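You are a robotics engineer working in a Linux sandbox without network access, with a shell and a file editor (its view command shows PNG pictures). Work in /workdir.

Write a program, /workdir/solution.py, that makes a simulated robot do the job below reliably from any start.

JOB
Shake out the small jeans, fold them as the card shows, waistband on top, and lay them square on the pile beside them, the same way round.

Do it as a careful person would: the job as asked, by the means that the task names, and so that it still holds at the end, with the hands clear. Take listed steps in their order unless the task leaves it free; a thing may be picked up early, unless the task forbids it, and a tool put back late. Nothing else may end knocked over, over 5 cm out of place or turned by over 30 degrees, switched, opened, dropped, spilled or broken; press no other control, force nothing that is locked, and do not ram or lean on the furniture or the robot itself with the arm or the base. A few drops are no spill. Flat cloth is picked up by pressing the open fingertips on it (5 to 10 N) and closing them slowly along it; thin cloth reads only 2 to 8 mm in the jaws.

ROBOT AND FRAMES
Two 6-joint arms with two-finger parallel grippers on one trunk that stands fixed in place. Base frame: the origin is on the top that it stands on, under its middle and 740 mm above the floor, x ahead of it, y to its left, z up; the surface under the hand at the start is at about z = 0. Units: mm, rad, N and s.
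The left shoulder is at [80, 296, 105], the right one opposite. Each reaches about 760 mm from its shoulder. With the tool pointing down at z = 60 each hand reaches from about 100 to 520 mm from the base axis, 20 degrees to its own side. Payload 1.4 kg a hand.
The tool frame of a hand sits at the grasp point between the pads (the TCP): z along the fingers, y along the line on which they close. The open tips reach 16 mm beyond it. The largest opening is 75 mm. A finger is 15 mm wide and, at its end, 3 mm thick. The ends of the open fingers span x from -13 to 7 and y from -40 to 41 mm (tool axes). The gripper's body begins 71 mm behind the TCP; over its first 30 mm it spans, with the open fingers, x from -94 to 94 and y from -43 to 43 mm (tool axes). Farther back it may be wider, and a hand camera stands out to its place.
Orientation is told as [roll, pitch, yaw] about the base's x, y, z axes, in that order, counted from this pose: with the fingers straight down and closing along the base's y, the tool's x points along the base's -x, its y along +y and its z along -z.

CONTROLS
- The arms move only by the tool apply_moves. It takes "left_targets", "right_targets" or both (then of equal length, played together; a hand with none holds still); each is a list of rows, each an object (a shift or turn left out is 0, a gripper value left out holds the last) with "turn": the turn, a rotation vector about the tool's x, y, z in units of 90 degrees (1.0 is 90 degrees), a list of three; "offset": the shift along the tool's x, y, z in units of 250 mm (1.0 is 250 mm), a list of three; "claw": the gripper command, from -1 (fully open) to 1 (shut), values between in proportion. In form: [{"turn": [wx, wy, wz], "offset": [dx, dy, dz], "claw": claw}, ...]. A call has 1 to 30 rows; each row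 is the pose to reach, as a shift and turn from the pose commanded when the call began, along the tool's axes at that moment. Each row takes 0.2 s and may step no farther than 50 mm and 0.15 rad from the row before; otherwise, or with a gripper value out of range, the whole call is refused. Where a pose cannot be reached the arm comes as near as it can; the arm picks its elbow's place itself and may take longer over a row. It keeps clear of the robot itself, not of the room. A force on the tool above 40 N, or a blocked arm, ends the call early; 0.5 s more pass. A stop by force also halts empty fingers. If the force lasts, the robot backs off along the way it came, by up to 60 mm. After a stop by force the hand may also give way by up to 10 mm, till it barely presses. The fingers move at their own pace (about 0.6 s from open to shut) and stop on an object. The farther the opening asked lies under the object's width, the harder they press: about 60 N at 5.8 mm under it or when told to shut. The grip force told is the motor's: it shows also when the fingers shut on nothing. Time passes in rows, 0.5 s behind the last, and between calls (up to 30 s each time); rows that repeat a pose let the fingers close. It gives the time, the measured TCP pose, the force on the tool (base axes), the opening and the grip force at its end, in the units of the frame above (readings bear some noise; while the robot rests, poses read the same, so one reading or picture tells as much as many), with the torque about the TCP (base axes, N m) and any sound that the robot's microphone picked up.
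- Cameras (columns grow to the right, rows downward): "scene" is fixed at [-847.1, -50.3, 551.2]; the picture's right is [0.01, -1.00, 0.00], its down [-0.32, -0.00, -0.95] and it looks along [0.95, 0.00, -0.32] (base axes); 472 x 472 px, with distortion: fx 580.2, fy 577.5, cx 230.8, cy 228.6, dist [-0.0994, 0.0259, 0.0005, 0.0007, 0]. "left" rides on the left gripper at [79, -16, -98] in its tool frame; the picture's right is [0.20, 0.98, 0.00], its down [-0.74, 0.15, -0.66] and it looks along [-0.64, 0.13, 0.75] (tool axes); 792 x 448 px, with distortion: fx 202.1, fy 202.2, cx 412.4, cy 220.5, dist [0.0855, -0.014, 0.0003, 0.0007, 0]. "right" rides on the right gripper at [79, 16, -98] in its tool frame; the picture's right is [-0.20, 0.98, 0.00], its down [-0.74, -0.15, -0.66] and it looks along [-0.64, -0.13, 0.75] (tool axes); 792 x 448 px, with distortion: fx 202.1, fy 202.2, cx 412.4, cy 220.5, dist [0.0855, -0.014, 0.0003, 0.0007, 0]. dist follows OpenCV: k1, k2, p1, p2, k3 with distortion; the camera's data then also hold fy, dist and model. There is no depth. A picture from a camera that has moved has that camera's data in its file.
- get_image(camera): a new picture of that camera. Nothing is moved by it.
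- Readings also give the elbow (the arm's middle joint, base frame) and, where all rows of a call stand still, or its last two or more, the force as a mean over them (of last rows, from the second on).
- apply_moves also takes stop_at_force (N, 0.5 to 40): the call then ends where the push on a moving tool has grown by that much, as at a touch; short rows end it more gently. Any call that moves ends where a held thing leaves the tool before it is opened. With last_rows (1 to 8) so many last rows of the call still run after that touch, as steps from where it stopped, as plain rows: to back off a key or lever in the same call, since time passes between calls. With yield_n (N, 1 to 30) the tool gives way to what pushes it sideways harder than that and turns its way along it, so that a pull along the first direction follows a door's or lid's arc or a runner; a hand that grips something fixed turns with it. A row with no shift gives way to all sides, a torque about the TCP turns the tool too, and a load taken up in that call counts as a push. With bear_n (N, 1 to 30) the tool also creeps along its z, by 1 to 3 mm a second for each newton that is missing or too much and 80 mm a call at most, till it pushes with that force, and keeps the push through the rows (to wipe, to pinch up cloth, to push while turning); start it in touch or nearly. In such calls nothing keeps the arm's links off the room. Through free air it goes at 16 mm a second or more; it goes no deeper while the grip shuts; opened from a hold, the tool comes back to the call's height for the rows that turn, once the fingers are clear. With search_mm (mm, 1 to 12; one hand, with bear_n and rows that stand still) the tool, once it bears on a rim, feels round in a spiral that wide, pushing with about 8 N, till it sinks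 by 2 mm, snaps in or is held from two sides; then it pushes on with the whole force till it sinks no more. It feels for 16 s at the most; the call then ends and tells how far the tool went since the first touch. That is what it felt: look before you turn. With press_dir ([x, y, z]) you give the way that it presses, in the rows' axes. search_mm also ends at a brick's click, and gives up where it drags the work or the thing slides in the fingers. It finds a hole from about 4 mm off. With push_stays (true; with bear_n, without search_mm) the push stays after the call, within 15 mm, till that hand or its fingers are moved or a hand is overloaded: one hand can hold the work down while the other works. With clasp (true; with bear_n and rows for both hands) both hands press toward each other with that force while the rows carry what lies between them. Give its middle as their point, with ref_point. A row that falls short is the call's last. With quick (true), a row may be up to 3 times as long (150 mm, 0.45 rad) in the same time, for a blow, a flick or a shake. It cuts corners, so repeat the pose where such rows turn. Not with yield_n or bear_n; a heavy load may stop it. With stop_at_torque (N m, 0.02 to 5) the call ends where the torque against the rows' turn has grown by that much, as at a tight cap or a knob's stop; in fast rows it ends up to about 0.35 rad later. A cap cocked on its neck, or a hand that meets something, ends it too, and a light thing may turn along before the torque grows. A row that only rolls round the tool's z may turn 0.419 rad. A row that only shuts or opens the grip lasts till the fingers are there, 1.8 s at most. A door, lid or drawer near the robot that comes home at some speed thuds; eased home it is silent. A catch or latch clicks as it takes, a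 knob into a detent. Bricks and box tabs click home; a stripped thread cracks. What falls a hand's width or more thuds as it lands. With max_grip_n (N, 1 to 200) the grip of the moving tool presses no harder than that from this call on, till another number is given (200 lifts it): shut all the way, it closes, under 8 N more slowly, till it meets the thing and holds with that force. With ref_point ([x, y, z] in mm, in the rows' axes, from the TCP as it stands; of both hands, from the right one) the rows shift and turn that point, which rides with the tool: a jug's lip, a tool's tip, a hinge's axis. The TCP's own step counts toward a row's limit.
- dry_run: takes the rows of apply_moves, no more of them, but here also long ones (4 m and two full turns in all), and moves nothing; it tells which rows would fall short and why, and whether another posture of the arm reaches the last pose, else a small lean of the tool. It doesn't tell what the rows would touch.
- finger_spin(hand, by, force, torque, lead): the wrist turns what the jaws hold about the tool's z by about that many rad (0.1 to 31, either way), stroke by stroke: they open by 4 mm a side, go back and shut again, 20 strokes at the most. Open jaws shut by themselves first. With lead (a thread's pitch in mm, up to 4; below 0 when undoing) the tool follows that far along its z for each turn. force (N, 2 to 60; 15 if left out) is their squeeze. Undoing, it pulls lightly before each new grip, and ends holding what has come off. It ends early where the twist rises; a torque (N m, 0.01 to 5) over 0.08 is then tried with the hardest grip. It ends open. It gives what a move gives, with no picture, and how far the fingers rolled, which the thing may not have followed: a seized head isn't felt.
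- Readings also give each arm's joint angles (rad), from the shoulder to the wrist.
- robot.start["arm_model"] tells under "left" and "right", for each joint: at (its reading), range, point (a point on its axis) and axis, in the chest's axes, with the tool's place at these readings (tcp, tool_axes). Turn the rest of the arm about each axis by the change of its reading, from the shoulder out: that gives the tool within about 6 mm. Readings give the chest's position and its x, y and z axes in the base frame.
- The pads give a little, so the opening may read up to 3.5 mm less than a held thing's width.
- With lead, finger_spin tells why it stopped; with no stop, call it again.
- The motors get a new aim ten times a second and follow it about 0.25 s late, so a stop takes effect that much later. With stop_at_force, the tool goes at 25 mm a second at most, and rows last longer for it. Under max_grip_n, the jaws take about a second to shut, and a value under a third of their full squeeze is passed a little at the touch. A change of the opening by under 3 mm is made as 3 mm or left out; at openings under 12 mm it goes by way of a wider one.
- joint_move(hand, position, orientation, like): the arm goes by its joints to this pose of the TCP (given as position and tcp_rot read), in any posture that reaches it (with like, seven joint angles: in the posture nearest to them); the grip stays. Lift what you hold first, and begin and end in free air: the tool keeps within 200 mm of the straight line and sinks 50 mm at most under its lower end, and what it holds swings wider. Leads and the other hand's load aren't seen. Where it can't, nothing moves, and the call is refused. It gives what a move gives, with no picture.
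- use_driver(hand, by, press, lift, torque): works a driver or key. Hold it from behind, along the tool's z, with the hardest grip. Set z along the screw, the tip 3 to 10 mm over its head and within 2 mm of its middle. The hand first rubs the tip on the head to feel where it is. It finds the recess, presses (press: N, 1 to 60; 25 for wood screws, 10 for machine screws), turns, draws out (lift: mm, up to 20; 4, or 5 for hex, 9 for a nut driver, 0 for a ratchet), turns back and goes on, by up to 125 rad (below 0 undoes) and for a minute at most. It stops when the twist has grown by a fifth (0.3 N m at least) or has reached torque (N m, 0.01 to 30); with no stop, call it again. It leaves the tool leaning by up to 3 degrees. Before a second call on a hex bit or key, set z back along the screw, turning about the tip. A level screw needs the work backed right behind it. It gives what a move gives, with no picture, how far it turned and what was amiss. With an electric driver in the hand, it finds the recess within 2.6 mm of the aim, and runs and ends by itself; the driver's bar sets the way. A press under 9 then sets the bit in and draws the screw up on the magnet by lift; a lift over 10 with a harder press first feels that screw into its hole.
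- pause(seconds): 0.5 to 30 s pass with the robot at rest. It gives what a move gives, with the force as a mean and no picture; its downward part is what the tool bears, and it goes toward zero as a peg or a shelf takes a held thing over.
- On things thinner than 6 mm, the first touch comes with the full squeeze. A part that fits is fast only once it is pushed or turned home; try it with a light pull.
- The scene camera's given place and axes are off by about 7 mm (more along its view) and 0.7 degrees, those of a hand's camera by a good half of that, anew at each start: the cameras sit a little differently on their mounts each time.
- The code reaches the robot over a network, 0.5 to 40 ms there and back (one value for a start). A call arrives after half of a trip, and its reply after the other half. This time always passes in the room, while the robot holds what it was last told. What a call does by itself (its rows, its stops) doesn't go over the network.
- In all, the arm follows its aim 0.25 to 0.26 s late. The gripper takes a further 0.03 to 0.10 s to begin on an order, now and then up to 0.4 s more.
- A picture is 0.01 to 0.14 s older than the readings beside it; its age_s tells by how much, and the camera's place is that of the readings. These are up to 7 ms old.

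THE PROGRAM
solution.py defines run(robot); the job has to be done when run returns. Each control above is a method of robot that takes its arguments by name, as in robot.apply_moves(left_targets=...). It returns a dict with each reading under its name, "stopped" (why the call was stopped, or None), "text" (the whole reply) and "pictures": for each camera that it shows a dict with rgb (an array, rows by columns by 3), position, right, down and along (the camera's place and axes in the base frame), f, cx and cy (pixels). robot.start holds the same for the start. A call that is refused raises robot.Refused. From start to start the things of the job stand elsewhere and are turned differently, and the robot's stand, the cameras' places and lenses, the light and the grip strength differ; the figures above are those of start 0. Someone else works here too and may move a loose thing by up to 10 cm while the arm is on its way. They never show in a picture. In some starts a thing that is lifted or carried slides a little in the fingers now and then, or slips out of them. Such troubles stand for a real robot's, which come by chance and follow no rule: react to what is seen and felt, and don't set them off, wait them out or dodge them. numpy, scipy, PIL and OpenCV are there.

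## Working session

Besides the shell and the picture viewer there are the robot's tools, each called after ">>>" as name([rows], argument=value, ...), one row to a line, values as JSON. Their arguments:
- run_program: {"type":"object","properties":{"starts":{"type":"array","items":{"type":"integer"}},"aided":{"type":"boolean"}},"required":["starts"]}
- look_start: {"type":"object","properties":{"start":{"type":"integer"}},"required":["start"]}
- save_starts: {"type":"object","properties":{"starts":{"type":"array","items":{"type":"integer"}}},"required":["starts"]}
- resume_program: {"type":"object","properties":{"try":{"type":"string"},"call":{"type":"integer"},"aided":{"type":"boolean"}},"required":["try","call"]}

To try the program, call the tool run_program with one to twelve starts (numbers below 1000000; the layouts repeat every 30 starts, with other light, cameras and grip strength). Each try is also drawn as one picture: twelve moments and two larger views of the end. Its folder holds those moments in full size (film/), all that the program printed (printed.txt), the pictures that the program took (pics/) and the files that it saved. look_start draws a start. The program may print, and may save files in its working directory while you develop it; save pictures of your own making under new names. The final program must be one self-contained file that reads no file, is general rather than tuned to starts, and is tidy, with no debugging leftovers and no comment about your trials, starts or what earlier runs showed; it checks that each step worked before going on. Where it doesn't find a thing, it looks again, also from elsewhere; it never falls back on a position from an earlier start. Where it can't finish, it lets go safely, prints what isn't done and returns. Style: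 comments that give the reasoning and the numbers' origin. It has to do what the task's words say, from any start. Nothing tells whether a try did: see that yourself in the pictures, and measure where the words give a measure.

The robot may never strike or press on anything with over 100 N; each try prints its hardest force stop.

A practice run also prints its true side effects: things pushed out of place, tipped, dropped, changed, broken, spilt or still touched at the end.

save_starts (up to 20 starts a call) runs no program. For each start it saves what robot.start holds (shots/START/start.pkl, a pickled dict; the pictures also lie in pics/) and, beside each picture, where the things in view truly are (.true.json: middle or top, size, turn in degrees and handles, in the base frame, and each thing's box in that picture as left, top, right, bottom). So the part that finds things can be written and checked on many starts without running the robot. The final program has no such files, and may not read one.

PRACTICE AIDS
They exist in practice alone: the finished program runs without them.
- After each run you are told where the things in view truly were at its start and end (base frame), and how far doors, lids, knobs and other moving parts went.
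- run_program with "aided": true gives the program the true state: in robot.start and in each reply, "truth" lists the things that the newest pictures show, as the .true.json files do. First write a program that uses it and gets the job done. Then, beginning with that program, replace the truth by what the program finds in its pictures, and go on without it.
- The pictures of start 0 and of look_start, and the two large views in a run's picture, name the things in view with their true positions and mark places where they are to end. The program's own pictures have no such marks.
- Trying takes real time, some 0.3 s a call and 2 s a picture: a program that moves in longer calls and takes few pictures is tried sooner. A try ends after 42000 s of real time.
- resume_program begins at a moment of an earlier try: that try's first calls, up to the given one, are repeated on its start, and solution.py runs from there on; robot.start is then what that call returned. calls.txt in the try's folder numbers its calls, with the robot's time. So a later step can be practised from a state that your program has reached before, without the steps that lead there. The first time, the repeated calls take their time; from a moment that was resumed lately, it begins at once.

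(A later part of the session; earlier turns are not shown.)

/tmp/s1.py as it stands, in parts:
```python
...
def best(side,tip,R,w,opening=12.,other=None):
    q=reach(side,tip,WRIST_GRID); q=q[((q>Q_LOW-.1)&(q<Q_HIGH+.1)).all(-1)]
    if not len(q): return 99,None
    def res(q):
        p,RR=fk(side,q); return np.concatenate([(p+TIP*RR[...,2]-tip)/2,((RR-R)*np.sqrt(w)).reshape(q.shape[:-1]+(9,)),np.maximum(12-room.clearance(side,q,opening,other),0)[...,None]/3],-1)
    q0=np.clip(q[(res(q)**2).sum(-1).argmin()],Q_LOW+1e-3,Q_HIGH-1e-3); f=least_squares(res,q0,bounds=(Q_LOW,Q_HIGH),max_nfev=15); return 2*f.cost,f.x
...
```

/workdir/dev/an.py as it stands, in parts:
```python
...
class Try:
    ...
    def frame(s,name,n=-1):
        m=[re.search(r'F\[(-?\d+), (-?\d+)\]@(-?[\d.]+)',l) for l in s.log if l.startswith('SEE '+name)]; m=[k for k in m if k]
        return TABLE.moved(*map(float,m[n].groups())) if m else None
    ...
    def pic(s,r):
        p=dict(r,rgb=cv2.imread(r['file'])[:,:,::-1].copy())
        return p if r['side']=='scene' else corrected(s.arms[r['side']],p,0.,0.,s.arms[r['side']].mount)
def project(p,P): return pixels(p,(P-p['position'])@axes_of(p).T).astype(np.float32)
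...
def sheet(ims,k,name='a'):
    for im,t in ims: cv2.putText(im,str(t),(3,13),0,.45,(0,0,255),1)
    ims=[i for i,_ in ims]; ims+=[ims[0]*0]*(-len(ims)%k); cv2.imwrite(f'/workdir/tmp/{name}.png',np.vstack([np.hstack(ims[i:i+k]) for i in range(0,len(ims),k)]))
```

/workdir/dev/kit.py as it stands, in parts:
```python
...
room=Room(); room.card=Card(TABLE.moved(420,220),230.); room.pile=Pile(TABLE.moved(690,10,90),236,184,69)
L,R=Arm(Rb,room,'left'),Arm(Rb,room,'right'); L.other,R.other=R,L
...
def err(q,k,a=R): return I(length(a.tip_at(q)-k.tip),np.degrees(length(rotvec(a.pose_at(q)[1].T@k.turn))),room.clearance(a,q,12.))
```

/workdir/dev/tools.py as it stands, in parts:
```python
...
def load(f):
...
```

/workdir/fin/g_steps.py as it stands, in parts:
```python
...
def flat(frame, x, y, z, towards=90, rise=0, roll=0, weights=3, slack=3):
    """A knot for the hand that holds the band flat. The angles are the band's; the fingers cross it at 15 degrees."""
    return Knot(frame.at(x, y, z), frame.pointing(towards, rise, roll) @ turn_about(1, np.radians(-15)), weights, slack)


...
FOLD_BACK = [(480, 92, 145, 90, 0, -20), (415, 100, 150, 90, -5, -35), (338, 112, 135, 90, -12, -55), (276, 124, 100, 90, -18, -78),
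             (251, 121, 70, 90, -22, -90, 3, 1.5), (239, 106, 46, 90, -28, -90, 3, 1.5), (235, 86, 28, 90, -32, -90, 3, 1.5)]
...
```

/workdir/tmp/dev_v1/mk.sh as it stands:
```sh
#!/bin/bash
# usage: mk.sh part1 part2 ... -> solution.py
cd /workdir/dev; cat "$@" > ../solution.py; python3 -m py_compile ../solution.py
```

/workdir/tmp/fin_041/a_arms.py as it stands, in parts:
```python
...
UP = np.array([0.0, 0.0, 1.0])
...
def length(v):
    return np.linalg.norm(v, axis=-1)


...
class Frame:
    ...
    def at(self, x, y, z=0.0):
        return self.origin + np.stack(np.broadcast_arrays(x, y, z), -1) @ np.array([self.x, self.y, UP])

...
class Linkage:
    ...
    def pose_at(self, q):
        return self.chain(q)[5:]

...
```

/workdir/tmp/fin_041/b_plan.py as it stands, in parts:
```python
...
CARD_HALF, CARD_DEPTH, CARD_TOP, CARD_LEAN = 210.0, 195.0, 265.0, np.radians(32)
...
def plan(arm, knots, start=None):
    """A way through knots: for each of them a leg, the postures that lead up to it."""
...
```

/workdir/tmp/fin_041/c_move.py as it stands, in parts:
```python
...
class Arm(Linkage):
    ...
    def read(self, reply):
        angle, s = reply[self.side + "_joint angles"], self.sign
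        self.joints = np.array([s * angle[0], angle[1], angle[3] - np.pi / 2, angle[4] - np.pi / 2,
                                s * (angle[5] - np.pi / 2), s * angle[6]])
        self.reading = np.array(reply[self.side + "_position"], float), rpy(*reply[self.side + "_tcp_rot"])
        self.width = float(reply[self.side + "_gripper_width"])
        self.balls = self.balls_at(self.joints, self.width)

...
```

```bash
cd /workdir; cat dev/kit.py dev/mk.sh dev/dry.sh; ls dev; grep -n -B3 -A12 "fold_waist_back" runs/042_start86/log.txt | cut -c1-250 | head -40; tail -60 runs/042_start86/calls.txt | cut -c1-150 | head -10
```

```text
exec(open('/workdir/dev/an.py').read())
import time
class Rb: start=pickle.load(open('/workdir/shots/0/start.pkl','rb'))
room=Room(); room.card=Card(TABLE.moved(420,220),230.); room.pile=Pile(TABLE.moved(690,10,90),236,184,69)
L,R=Arm(Rb,room,'left'),Arm(Rb,room,'right'); L.other,R.other=R,L
def put(a,q): a.aim=a.joints=np.array(q,float); a.balls=a.balls_at(a.aim,14)
put(L,LEFT_ASIDE)
def err(q,k,a=R): return I(length(a.tip_at(q)-k.tip),np.degrees(length(rotvec(a.pose_at(q)[1].T@k.turn))),room.clearance(a,q,12.))
#!/bin/bash
# usage: mk.sh [dev parts] -> solution.py from fin/*.py and the dev parts
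cd /workdir; cat fin/*.py > solution.py; for f in "$@"; do cat dev/$f.py >> solution.py; done; python3 -m py_compile solution.py
#!/bin/bash
# dry.sh s1 s2 : kinematic dry runs
cd /workdir; for s in "$@"; do python3 dev/fake.py $s & done; wait
for s in "$@"; do echo "== $s"; grep -v "  move\|^PIC\|^HELD\|^SEE\|^CAL" tmp/fake_start$s/log.txt | cut -c1-${C:-300}; grep "  move" tmp/fake_start$s/log.txt | tail -1; grep -o "cpu [0-9.]*" tmp/fake_start$s/log.txt | awk '{s+=$2} END {print "cpu",s}'; done
a1.py
a2.py
a3.py
a4.py
a5.py
a6.py
a7.py
a8.py
air.py
an.py
arm.py
b1.py
b2.py
b3.py
b4.py
b5.py
b6.py
b7.py
b8.py
b9.py
base.py
base_v1.py
c1.py
cal.py
crops.py
dbg.py
dry.sh
e1.py
e10.py
e11.py
e12.py
e13.py
e14.py
e15.py
e16.py
e17.py
e18.py
e19.py
e2.py
e20.py
e3.py
e4.py
e5.py
e6.py
e7.py
e8.py
e9.py
ev.sh
fake.py
fakesee.py
front.py
g_steps_v1.txt
grid.py
h0.py
kin.py
kit.py
last.py
late.py
lay30.py
mid.py
mk.sh
mont.py
p1.py
p2.py
p3.py
p4.py
p5.py
p6.py
p7.py
plan.py
pv.py
q1.py
q2.py
q3.py
q4.py
q5.py
q6.py
q7.py
q8.py
r1.py
r2.py
r3.py
reg.py
reg2.py
see.py
sm.py
sub.py
tagpics.py
tail.py
tools.py
upright.py
v.py
view.py
vis.py
w1.py
w2.py
w3.py
w4.py
w5.py
w6.py
w7.py
x0.py
x1.py
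x10.py
x11.py
x12.py
x13.py
x14.py
x15.py
x2.py
x3.py
x4.py
x5.py
x6.py
x7.py
x8.py
x9.py
y1.py
y10.py
y11.py
y2.py
y3.py
y4.py
y5.py
y6.py
y7.py
y8.py
y9.py
z1.py
z2.py
z3.py
z4.py
z5.py
z6.py
z7.py
z8.py
z9.py
zoom.py
197-PIC 60 draw_out left tip [520, 163, 191] w 5.1 [[95, 67, 9], [112, 78, 7], [496, 150, 242], [490, 141, 235], [453, 207, 175]] top 244.0
198-SEE find_legs (F[96, 64]@-6 131 3.12)
199-SEE wanted_shift 15.1
200:  plan fold_waist_back gap [13] tip [0, 0, 0, 0, 0, 0, 0, 0] turn ['1/4/4', '18/14/22', '10/4/10', '1/0/1', '1/1/1', '4/3/2', '3/1/2', '3/2/3']
201:  move fold_waist_back r 12 t 208.4 cpu 0.6 wall 2438 tip [385, 155, 94] err [3, -3, -7] F [0, -2, -1] w 5.1 
202:PIC 61 fold_waist_back+f left tip [385, 155, 94] w 5.1 [[95, 68, 8], [112, 79, 7], [329, 136, 111], [336, 122, 108], [342, 169, 19]] top 118.0
203:  move fold_waist_back r 4 t 209.9 cpu 0.0 wall 2463 tip [342, 128, 35] err [4, 3, 6] F [2, 0, -2] w 4.8 
204:PIC 62 fold_waist_back+f left tip [342, 128, 35] w 4.8 [[92, 68, 8], [109, 79, 6], [286, 110, 49], [296, 93, 46], [320, 164, 9]] top 62.0
205:  plan fold_waist_back gap [24] tip [0, 0, 0, 0] turn ['1/3/4', '1/4/4', '8/4/7', '9/3/9']
206:  move fold_waist_back.let_go r 7 t 212.1 cpu 0.2 wall 2488 tip [354, 64, 140] err [0, 1, -2] F [0, -1, -1] w 25.9 
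207:PIC 63 fold_waist_back+free left tip [354, 64, 140] w 25.9 [[92, 68, 8], [109, 79, 6], [298, 98, 37], [301, 83, 18], [319, 165, 10]] top 53.0
208-  move lay_on_pile.look_at_pile r 20 t 216.6 cpu 0.0 wall 2497 tip [582, 73, 313] err [-2, 1, 1] F [-2, 1, -1] w 13.8 
209-  move lay_on_pile.look_at_pile r 8 t 218.8 cpu 0.0 wall 2499 tip [731, 40, 333] err [-1, 2, 1] F [-2, 2, -4] w 13.8 
210-PIC 64 lay_on_pile.look_at_pile right tip [731, 40, 333] w 13.8 [[92, 68, 8], [109, 79, 6], [298, 98, 37], [301, 83, 18], [319, 165, 10]] top 52.0
211-SEE find_pile (F[689, 3]@88 239 188 72)
212-  move lay_on_pile.look_at_jeans r 13 t 222.3 cpu 0.3 wall 2502 tip [229, 183, 293] err [3, 2, 1] F [2, 0, 1] w 13.8 
213-PIC 65 lay_on_pile.look_at_jeans right tip [229, 183, 293] w 13.8 [[92, 68, 8], [109, 79, 6], [298, 98, 37], [301, 83, 18], [319, 165, 10]] top 52.0
214-SEE find_band F[306, 117]@355
215-  plan lay_on_pile.pinch gap [25] tip [0, 0, 0, 0, 0, 0, 0, 0, 0, 0, 0, 0, 0, 0, 0, 0, 0, 0] turn ['4/1/4', '0/0/0', '0/0/0', '1/0/1', '1/1/1', '3/3/3', '1/6/6', '11/3/11', '9/2/9', '1/1/1', '2/1/3', '1/1/1', '5/1/5', '8/4/9', '9/4/10', '11/4/12'
216-  move lay_on_pile.pinch r 11 t 226.9 cpu 1.9 wall 2507 tip [304, 118, 100] err [0, 1, 1] F [1, 1, 0] w 13.8 
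217-PIC 66 lay_on_pile.pinch right tip [304, 118, 100] w 13.8 [[92, 68, 8], [109, 79, 6], [298, 98, 37], [301, 83, 18], [319, 165, 10]] top 52.0
218-SEE changed 0.0189
219-  move lay_on_pile.pinch r 3 t 228.2 cpu 0.1 wall 2515 tip [305, 119, 39] err [1, 2, 3] F [0, -1, -1] w 74.6 
137 202.9 s apply_moves
138 202.9 s get_image
139 204.9 s apply_moves
140 204.9 s get_image
141 208.4 s apply_moves
142 208.4 s get_image
143 209.9 s apply_moves
144 210.0 s get_image
145 212.1 s apply_moves
146 212.1 s get_image
```

```bash
cd /workdir; cat > dev/c2.py <<'E'
exec(open('/workdir/dev/kit.py').read())
V={'cur':FOLD_BACK,
'flat':FOLD_BACK[:2]+[(338,116,135,90,-8,-55),(276,132,105,90,-6,-80),(254,130,76,90,-6,-92,3,1.5),(243,108,55,90,-12,-92,3,1.5),(236,80,42,90,-20,-90,3,1.5),(235,86,28,90,-32,-90,3,1.5)]}
for st in (86,294,48,200,126):
    T=Try('042',st); legs=T.frame('find_legs'); room.card=T.room.card; room.pile=T.room.pile
    for n,v in V.items():
        ks=[flat(legs,*k) for k in v]; way=plan(R,ks)
        print(st,n,[err(l[-1],k)+[round(np.degrees(np.arcsin(R.pose_at(l[-1])[1][2,2])))] for l,k in zip(way,ks)][2:])
    print(np.round([l[-1] for l in way[3:]],2).tolist())
E
python dev/c2.py; for s in 86 294 48; do grep -n "move fold_waist_back r" runs/042_start$s/log.txt | head -1 | cut -c1-60;  t=$(grep "move fold_waist_back r" runs/042_start$s/log.txt | head -1 | awk '{print $6}'); grep -B3 " $t s apply" runs/042_start$s/calls.txt; done
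```

```text
86 cur [[0, 1, 45, -3], [0, 2, 64, -13], [0, 4, 50, -20], [0, 2, 37, -26], [0, 2, 27, -29]]
86 flat [[0, 1, 42, 0], [0, 4, 63, -7], [0, 9, 39, -13], [0, 10, 31, -19], [0, 10, 32, -24], [0, 6, 25, -28]]
[[0.1, -0.08, 1.38, -2.7, -0.87, -1.49], [0.18, -0.07, 1.4, -2.57, -0.81, -1.74], [0.16, -0.22, 1.42, -2.26, -0.84, -1.87], [0.11, -0.4, 1.42, -1.91, -0.87, -1.92], [0.19, -0.35, 1.4, -1.91, -0.75, -1.9]]
294 cur [[0, 2, 35, -3], [0, 2, 65, -13], [0, 4, 51, -20], [0, 2, 37, -26], [0, 2, 27, -29]]
294 flat [[0, 2, 32, 0], [0, 3, 60, -6], [0, 9, 40, -13], [0, 10, 33, -20], [0, 9, 33, -25], [0, 4, 27, -29]]
[[0.07, -0.07, 1.39, -2.73, -0.82, -1.48], [0.15, -0.07, 1.41, -2.59, -0.75, -1.72], [0.14, -0.23, 1.42, -2.26, -0.77, -1.83], [0.09, -0.42, 1.42, -1.91, -0.8, -1.88], [0.16, -0.35, 1.39, -1.92, -0.7, -1.87]]
48 cur [[0, 5, 25, -2], [0, 5, 61, -12], [0, 6, 54, -21], [0, 3, 41, -28], [0, 2, 27, -30]]
48 flat [[0, 4, 23, -1], [0, 2, 47, -4], [0, 7, 35, -11], [0, 6, 25, -16], [0, 6, 25, -21], [0, 4, 22, -27]]
[[0.01, 0.06, 1.33, -2.83, -0.96, -1.48], [0.08, 0.06, 1.36, -2.69, -0.92, -1.74], [0.06, -0.07, 1.4, -2.42, -0.92, -1.89], [0.01, -0.26, 1.42, -2.07, -0.94, -1.95], [0.1, -0.26, 1.38, -1.99, -0.79, -1.93]]
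200 cur [[0, 0, 55, -3], [0, 2, 64, -13], [0, 4, 51, -20], [0, 2, 36, -25], [0, 2, 25, -29]]
200 flat [[0, 1, 48, 1], [0, 5, 64, -7], [0, 10, 43, -15], [0, 10, 33, -21], [0, 9, 34, -26], [0, 4, 28, -30]]
[[0.04, -0.08, 1.36, -2.69, -0.73, -1.46], [0.13, -0.08, 1.37, -2.55, -0.65, -1.69], [0.15, -0.2, 1.41, -2.33, -0.63, -1.76], [0.12, -0.39, 1.42, -2.01, -0.67, -1.78], [0.17, -0.32, 1.38, -1.97, -0.59, -1.77]]
126 cur [[0, 2, 38, -4], [0, 1, 67, -14], [0, 3, 53, -21], [0, 2, 39, -27], [0, 1, 27, -30]]
126 flat [[0, 1, 35, 0], [0, 5, 62, -8], [0, 10, 43, -15], [0, 10, 34, -21], [0, 10, 35, -26], [0, 4, 28, -30]]
[[0.09, -0.11, 1.38, -2.65, -0.75, -1.48], [0.18, -0.12, 1.39, -2.51, -0.67, -1.7], [0.19, -0.24, 1.42, -2.28, -0.66, -1.78], [0.16, -0.43, 1.42, -1.94, -0.7, -1.81], [0.22, -0.36, 1.39, -1.95, -0.62, -1.79]]
201:  move fold_waist_back r 12 t 208.4 cpu 0.6 wall 2438 ti
138 202.9 s get_image
139 204.9 s apply_moves
140 204.9 s get_image
141 208.4 s apply_moves
218:  move fold_waist_back r 13 t 229.9 cpu 0.6 wall 2693 ti
151 224.1 s get_image
152 226.1 s apply_moves
153 226.2 s get_image
154 229.9 s apply_moves
218:  move fold_waist_back r 14 t 229.4 cpu 0.6 wall 2716 ti
151 223.5 s get_image
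152 225.5 s apply_moves
153 225.5 s get_image
154 229.4 s apply_moves
```

```bash
cd /workdir; grep -h "^END" runs/042_start{126,200,86}/log.txt | cut -c1-900; python - <<'E'
import json,glob
for f in glob.glob('shots/0/pics/*scene*.true.json')+glob.glob('shots/0/*scene*.true.json'):
    d=json.load(open(f))
    for t in (d if isinstance(d,list) else d.get('things',d)): print(t)
E
```

```text
END {'name': 'small jeans', 'centre': [499.0, -479.0, 93.0], 'corners': [[511.0, -360.0, 91.0], [355.0, -503.0, 87.0], [467.0, -619.0, 84.0], [626.0, -449.0, 97.0]], 'top_z': 121.0, 'own_corners': [[429.0, -486.0, 79.0], [439.0, -497.0, 86.0], [548.0, -375.0, 113.0], [549.0, -379.0, 100.0]], 'lies_open': 0.22, 'neck': [625.0, -450.0, 105.0]}
END {'name': 'small jeans', 'centre': [535.0, -518.0, 93.0], 'corners': [[549.0, -393.0, 86.0], [398.0, -569.0, 94.0], [516.0, -661.0, 90.0], [660.0, -480.0, 95.0]], 'top_z': 119.0, 'own_corners': [[472.0, -543.0, 79.0], [463.0, -521.0, 79.0], [583.0, -415.0, 108.0], [569.0, -429.0, 99.0]], 'lies_open': 0.22, 'neck': [660.0, -480.0, 87.0]}
END {'name': 'small jeans', 'centre': [493.0, -487.0, 94.0], 'corners': [[502.0, -367.0, 87.0], [373.0, -522.0, 103.0], [481.0, -622.0, 91.0], [609.0, -434.0, 95.0]], 'top_z': 126.0, 'own_corners': [[409.0, -517.0, 78.0], [402.0, -528.0, 79.0], [554.0, -386.0, 106.0], [546.0, -391.0, 89.0]], 'lies_open': 0.21, 'neck': [588.0, -445.0, 88.0]}
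{'name': 'small jeans', 'centre': [211.0, -97.0, 19.0], 'corners': [[54.0, -6.0, 20.0], [241.0, -387.0, 9.0], [337.0, -345.0, 9.0], [260.0, 21.0, 30.0]], 'top_z': 74.0, 'own_corners': [[241.0, -387.0, 9.0], [308.0, -116.0, 5.0], [297.0, -121.0, 8.0], [198.0, -57.0, 2.0]], 'lies_open': 0.39, 'neck': [279.0, -27.0, 3.0], 'box': [185, 274, 358, 343]}
{'name': 'folded small jeans', 'centre': [459.0, -445.0, 64.0], 'size': [186.0, 241.0, 26.0], 'yaw': -45.0, 'tilt': 0, 'foot_top_z': [52.0, 77.0], 'box': [343, 225, 464, 266]}
{'name': 'folded small jeans', 'centre': [449.0, -448.0, 39.0], 'size': [186.0, 241.0, 26.0], 'yaw': -44.0, 'tilt': 0, 'foot_top_z': [24.0, 53.0], 'box': [344, 245, 464, 277]}
{'name': 'folded small jeans', 'centre': [460.0, -445.0, 13.0], 'size': [186.0, 241.0, 26.0], 'yaw': -46.0, 'tilt': 0, 'foot_top_z': [-1.0, 27.0], 'box': [342, 255, 462, 286]}
{'name': 'jeans folding card', 'centre': [509.0, -61.0, 133.0], 'size': [420.0, 193.0, 265.0], 'yaw': -51.0, 'tilt': 0, 'foot_top_z': [0.0, 265.0], 'box': [148, 141, 326, 295]}
```

```bash
cd /workdir; cat > dev/c3.py <<'E'
# card face, rectified from the best picture
exec(open('/workdir/dev/an.py').read())
ims=[]
for st in (126,147,294):
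    T=Try('042',st); F=T.room.card.foot; best=[]
    n=-F.y*np.cos(CARD_LEAN)+UP*np.sin(CARD_LEAN); c=F.at(0,150*np.sin(CARD_LEAN),150*np.cos(CARD_LEAN))
    for r in T.rec:
        if r['side']=='scene' or not r['file']: continue
        d=c-np.array(r['position']); s=(-d@n/length(d))/length(d)*max(0,d@np.array(r['along'])/length(d)-.3)**.3
        best.append((s,r))
    best.sort(key=lambda k:-k[0])
    a,b=np.meshgrid(np.arange(-240,240,.65),np.arange(320,-10,-.65))
    for s,r in [k for k in best if k[1]['tag'].startswith('survey') or 'look' in k[1]['tag']][:2]:
        p=T.pic(r); ims.append((cv2.remap(p['rgb'][:,:,::-1],project(p,F.at(a,b*np.sin(CARD_LEAN),b*np.cos(CARD_LEAN))),None,cv2.INTER_CUBIC),r['tag']))
sheet(ims[:4],2)
E
python dev/c3.py
```

```text
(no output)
```

View /workdir/tmp/a.png

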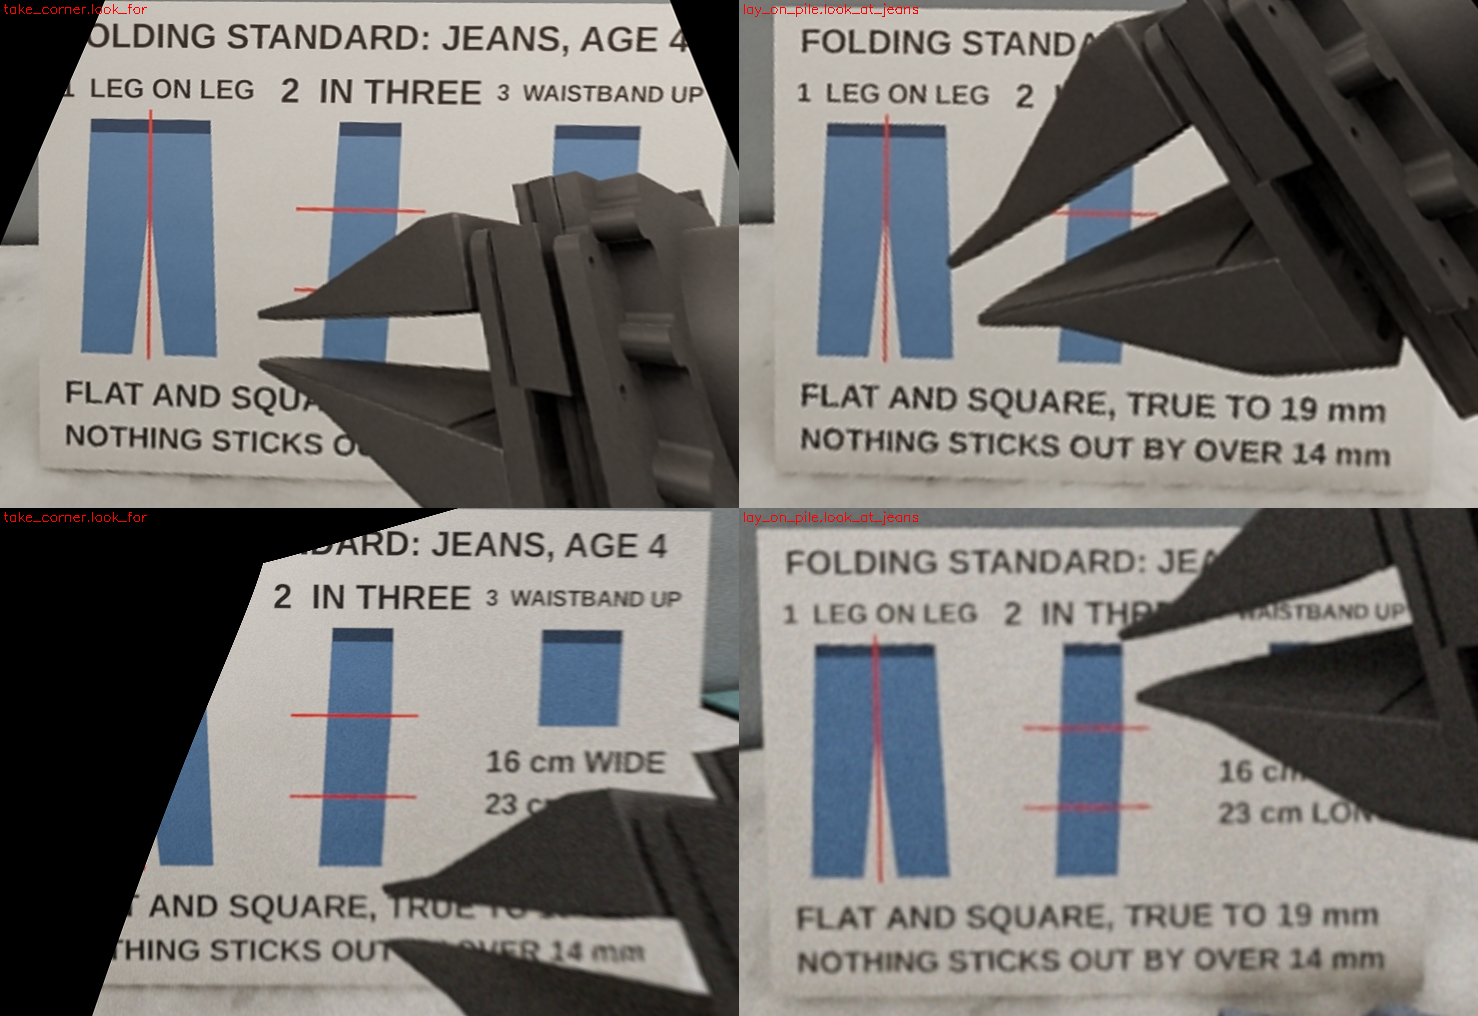

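```bash
cd /workdir; cp -r fin tmp/fin_042; cat fin/e_find.py fin/f_grip.py; cat dev/sub.py
```

```text
# ------------------------------------------------------------------ finding things
def agreement(pics, points, contrast):
    """How well pictures from different places agree on the marks at a grid of points; only a true surface scores."""
    marks = []
    for pic in pics:
        rgb, seen = sampled(pic, points)
        light = np.log(rgb[..., 0] + 10)
        spots = cv2.GaussianBlur(light, (0, 0), 0.8) - cv2.GaussianBlur(light, (0, 0), 2.0)
        marks.append(np.tanh(spots / contrast) * ndimage.binary_erosion(seen, iterations=4, border_value=1))
    return np.sum(marks, 0) ** 2 - np.square(marks).sum(0)


def find_card(pics):
    """The card: the leaning plane on which the pictures agree about its print."""
    def columns(foot, cell):
        x, s = np.meshgrid(np.arange(-400, 400, cell), np.arange(0, CARD_TOP / np.cos(CARD_LEAN), cell))
        return x[0], agreement(pics, foot.at(x, s * np.sin(CARD_LEAN), s * np.cos(CARD_LEAN)), 0.15).sum(0)

    foot = TABLE.moved(380, 240)        # the middle of the back of the table
    for cell, step, n in ((8.0, 16.0, 6), (4.0, 5.0, 2)):
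        feet = [foot.moved(0, i * step, j * step / 4.4) for i in range(-n, n + 1) for j in range(-n, n + 1)]
        foot = max(feet, key=lambda f: columns(f, cell)[1].sum())
    x, score = columns(foot, cell)
    first, last = (x[np.argmax(np.cumsum(score) > share * score.sum())] for share in (0.06, 0.94))
    if 280 < last - first < 460:        # the print fills most of its width, but is not quite centred
        return Card(foot.moved((first + last) / 2 + 15, 0), CARD_HALF + 20)


def patches(room, denim):
    """The points of each piece of denim that lies in front of the card, whose print is blue too."""
    denim = denim & (room.card.foot.of(Chart.POINTS)[1] < 20) & (length(Chart.POINTS) > MAST_FOOT)
    labels, n = ndimage.label(ndimage.binary_fill_holes(ndimage.binary_opening(denim, iterations=2)))
    pieces = [Chart.POINTS[labels == k + 1] for k in range(n)]
    return [piece for piece in pieces if area(piece) > 12000]       # a third of a folded pair


def area(points):
    return len(points) * Chart.CELL ** 2


def nearest(pieces, place):
    """The piece that lies nearest to a place; no points if there is none."""
    return min(pieces, key=lambda piece: length(piece - place).min(), default=np.zeros((0, 3)))


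def off_pile(room, chart):
    """Where a chart doesn't show the pile, which, seen at a slant, hides more of the table than it stands on."""
    sights = (Chart.POINTS + chart.height * UP - chart.eye) / (chart.eye[2] - chart.height)
    return np.all([room.pile_gap(chart.eye + sights * (chart.eye[2] - z)) > 12
                   for z in np.linspace(0, room.pile.top, 4)], 0)


def loose_cloth(room, chart):
    return patches(room, chart.denim & off_pile(room, chart))


def box(points):
    """The smallest rectangle round some points: axes at its middle with x along it, its length and its width."""
    middle, size, angle = cv2.minAreaRect(points[:, :2].astype(np.float32))
    return Frame(middle, np.radians(angle + 90 * (size[1] > size[0]))), max(size), min(size)


def outline(points, along):
    """Like box, for a packet that lies roughly along some axes; its middle line, not one edge, sets the direction."""
    x, y = along.of(points)
    marks = np.linspace(x.min() + 30, x.max() - 30, 12)
    middles = [np.percentile(y[abs(x - mark) < 4], [1, 99]).mean() for mark in marks]
    along = along.moved(0, 0, np.degrees(np.arctan(np.polyfit(marks, middles, 1)[0])))
    xs, ys = (np.percentile(v, [0.2, 99.8]) for v in along.of(points))
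    return along.moved(xs.mean(), ys.mean()), np.ptp(xs), np.ptp(ys)


def squareness(points):
    return area(points) / np.prod(box(points)[1:])


def cloth_in(room, pics):
    """The pieces of denim on which most of the pictures agree, the squarest first."""
    charts = [Chart(pic, 15.0) for pic in pics]
    agreed = 2 * np.sum([chart.denim for chart in charts], 0) > np.sum([chart.seen for chart in charts], 0)
    return sorted(patches(room, agreed & (TABLE.of(Chart.POINTS)[0] > 25)), key=squareness, reverse=True)


def find_pile(room, pic, near, top):
    """The pile that stands near a place, if its top lies at this height."""
    # What is denim both at the height of its top and of its foot is its plan, without the sides that the picture shows.
    chart = Chart(pic, top - 8)
    points = nearest(patches(room, chart.denim & Chart(pic, 8.0).denim), near)
    if room.pile and area(points) > 1.2 * room.pile.length * room.pile.width:       # the jeans lie close behind its edge
        points = points[room.pile_gap(points) < 5]
    if not len(points):
        return None
    middle, long, wide = box(points)
    if abs(long - FOLDED_LENGTH) > 45 or abs(wide - FOLDED_WIDTH) > 50:
        return None
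    # The least blue spots are the yellow stitches and the label, and they crowd at the waistband.
    x, y = middle.of(Chart.POINTS)
    inner = (abs(x) < long / 2 - 14) & (abs(y) < wide / 2 - 45)
    stitches = x[inner & (chart.blue < np.percentile(chart.blue[inner], 4))]
    return Pile(middle.moved(0, 0, 180 * (np.median(stitches) < 0)), long, wide, top)


def pile_top(pics, near):
    """The height at which the pictures agree on the stitches of the top pair."""
    x, y = np.meshgrid(np.arange(-150, 150, 2.5), np.arange(-150, 150, 2.5))
    return max(np.arange(30, 130, 3.0), key=lambda z: agreement(pics, Frame(near, 0).at(x, y, z), 0.05).sum())


def heap_axes(points):
    """Axes at the middle of the heap, with x pointing away from the leg that trails out of it."""
    middle = points.mean(0)
    far = length(points - middle)
    leg = points[(far > far.max() - 110) & (length(points - points[far.argmax()]) < 180)]
    return Frame(middle, bearing(middle - leg.mean(0)))


def outermost(points, direction, depth):
    far = points @ direction
    return points[far > far.max() - depth].mean(0)


def find_corner(points, guess, span, depth, doubt):
    """A corner of cloth within doubt of a guess, as axes: x along its straight edge, y into the cloth.

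    The edge is fitted over a span of x; the corner is where a strip of this depth along the edge ends.
    """
    marks = np.arange(*span, 5.0)
    for _ in range(2):
        x, y = guess.of(points)
        rim = np.array([y[(abs(y) < doubt) & (abs(x - m) < 2.5)].min(initial=doubt) for m in marks]) - Chart.CELL / 2
        a, b = least_squares(lambda k: k[0] + k[1] * marks - rim, [np.median(rim), 0], loss="cauchy", f_scale=2.0).x
        straight = np.mean((abs(a + b * marks - rim) < 4) & (abs(rim) < doubt - 4))
        guess = guess.moved(0, a, np.degrees(np.arctan(b)))
        x, y = guess.of(points)
        strip = x[(y > 4) & (y < depth) & (abs(x) < doubt)]
        if len(strip) < 10:
            return None
        end = np.percentile(strip, 2)
        guess = guess.moved(end, 0)
    if straight > 0.6 and abs(end) < doubt / 2:
        return guess


def opening_angle(points, corner):
    """The angle of a corner in degrees, from how much of a ring round it is cloth."""
    far = length(points - corner)
    return 360 * area(points[(far > 20) & (far < 55)]) / (np.pi * (55 ** 2 - 20 ** 2))


def find_band(chart, points, towards_fold):
    """Axes where the edge of the band, laid back on the legs, crosses their middle line; x points at the fold."""
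    middle, long, _ = box(points)
    middle = middle.moved(0, 0, 180 * (middle.x @ towards_fold < 0))
    near = length(Chart.POINTS - middle.origin) < 110
    cells, blue = Chart.POINTS[near], chart.blue[near]

    def blueness(line):
        x, y = line.of(cells)
        return blue[(abs(x) < 7) & (abs(y - 10) < 28)].mean()

    # Its two rows of yellow stitches, 20 mm inside the edge, make the least blue stripe across the cloth.
    lines = [middle.moved(x, 0, turn) for x in range(-50, 70, 2) for turn in range(-15, 16, 5)]
    scores = [blueness(line) for line in lines]
    if long < 2 * FOLDED_LENGTH and min(scores) < np.median(scores) - 0.05:
        edge = Frame(lines[np.argmin(scores)].origin, middle.angle).moved(-20, 0)
        middle, long, _ = outline(points[edge.of(points)[0] > 0], edge)
        return middle.moved(middle.of(edge.origin)[0], 0)


def changed(before, after, place):
    """The share of the table round a place that one chart shows bare and the other well inside the cloth."""
    both = before.seen & after.seen & (length(Chart.POINTS - place) < 150)
    wide, now = (ndimage.binary_dilation(chart.denim | ~chart.seen, iterations=6) for chart in (before, after))
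    return (both & ((after.denim & ~wide) | (before.denim & ~now))).sum() / (both.sum() + 1)


def find_packet(room, pic):
    """Axes at the middle of the packet that lies on the pile, from a picture taken above it.

    Being higher, the packet hides the pile's edges at both ends and on the far side; those three edges are its own.
    """
    pile = room.pile
    points = nearest(patches(room, Chart(pic, pile.top + 36).denim), pile.middle.origin)
    x, y = pile.middle.of(points)
    across, along, near = np.arange(-55, 46, 10), np.arange(-90, 91, 10), np.sign(pile.middle.of(pic["position"])[1])
    ends = [(x[abs(y - mark) < 3].min(initial=0) + x[abs(y - mark) < 3].max(initial=0)) / 2 for mark in across]
    side = [near * ((near * y)[abs(x - mark) < 3].min(initial=0) + FOLDED_WIDTH / 2 - 3) for mark in along]
    (skew, ahead), (slope, aside) = np.polyfit(across, ends, 1), np.polyfit(along, side, 1)
    return pile.middle.moved(ahead, aside, np.degrees(slope - skew) / 2 - 2)      # the far side flares 4 degrees to the crotch


# ------------------------------------------------------------------ gripping
# A way to pinch cloth off the table. One fingertip presses on it at the spot, at this height, and stays there. The
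# other begins an opening away along the spot's x, lower by drop (tilting the tool by up to so many degrees), and
# sweeps the cloth in. The hand stands still once the jaws are a bunch apart. hand turns the tool about the grip.
Grip = namedtuple("Grip", "spot height opening drop tilt bunch force hand")


def jaws(grip, width, above=0.0, weights=100.0, slack=0.5, tilt=None):
    """The knot for a grip's jaws at this width."""
    if tilt is None:
        tilt = min(np.degrees(np.arcsin(min(grip.drop / width, 1.0))), grip.tilt)
    turn = grip.spot.closing(0, -tilt)
    return Knot(grip.spot.at(0, 0, grip.height + above) + turn[:, 1] * width / 2, turn @ grip.hand, weights, slack)


def closing(grip):
    """Openings and knots that shut a grip slowly; the fingers trail their order by 3 mm."""
    return [(w, jaws(grip, max(w + 3, grip.bunch))) for w in np.r_[np.arange(grip.opening - 8, 0, -8.0), 0.0, 0.0]]


def touch_down(arm, q, force):
    """From just above a posture, come down to it and press. Returns the trim found on the way."""
    trim = arm.settle()
    arm.play([arm.shifted(q, 10 * UP) + trim, q + trim, arm.pressing(q + trim, force - 1)])
    return trim


def stroke(arm, postures, openings, force):
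    """Work the jaws while the fingertips press. A slight wiggle keeps each row from waiting for the fingers."""
    arm.play([(arm.pressing(arm.shifted(q, 0.7 * (-1) ** k * arm.pose_at(q)[1][:, 0]), force), opening)
              for k, (q, opening) in enumerate(zip(postures, openings))])


def lifting(grip):
    return [jaws(grip, grip.bunch, 5, 30, 1), jaws(grip, grip.bunch, 45, 5, 2)]


def pinch(arm, grip, chart, then):
    """Make a grip and return the way on, up and through the knots then; None if the cloth left its place in the chart."""
    down = [jaws(grip, grip.opening, *how) for how in ((85, (4, 1, 1), 4), (40, 20, 1), (0, 60, 1))]
    way = plan(arm, down + lifting(grip) + then)
    openings, knots = zip(*closing(grip))
    q = steer(arm, [jaws(grip, grip.opening), *knots], way[2][-1])
    arm.play(arm.way_to(way[0][-1], PEEK, 70.0))
    if changed(chart, Chart(arm.picture(), chart.height), grip.spot.origin) > 0.08:
        return None
    arm.play([(way[1][-1], grip.opening)] + [arm.shifted(q[0], 22 * UP)] * 2)
    trim = touch_down(arm, q[0], grip.force)
    stroke(arm, q[1:] + trim, openings, grip.force)
    return way[3:]


def let_go(arm, way, opening, mm=30.0):
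    """Ease off, open the jaws and leave along a way."""
    arm.play([(arm.shifted(arm.aim, 5 * UP), opening)] * 2 + arm.paced(way, mm))


def backing_off(knot):
    """Knots that draw the fingers out along themselves, so that they drag nothing, and then up."""
    tip, turn = knot.tip, knot.turn
    return [Knot(tip - back * turn[:, 2] + up * UP, turn, weights, slack)
            for back, up, weights, slack in ((20, 6, 3, 2), (75, 15, 3, 2), (75, 75, 0.3, 6))]


def check_hold(arm):
    if arm.width < 1.2:     # shut on nothing, the jaws read 0; one layer of denim reads 2
        raise Trouble("the jeans slipped out of the hand")


def shake(arm):
    """Two quick dips of a hand's breadth drop the creases out of what hangs from the hand."""
    high, low = arm.aim, arm.shifted(arm.aim, -70 * UP)
    arm.play([low, low, high, high] * 2 + [high] * 2, quick=True)
    check_hold(arm)


def sub(f,a,b):
    f='/workdir/'+f; s=open(f).read(); assert s.count(a)==1,(f,a,s.count(a)); open(f,'w').write(s.replace(a,b))
```

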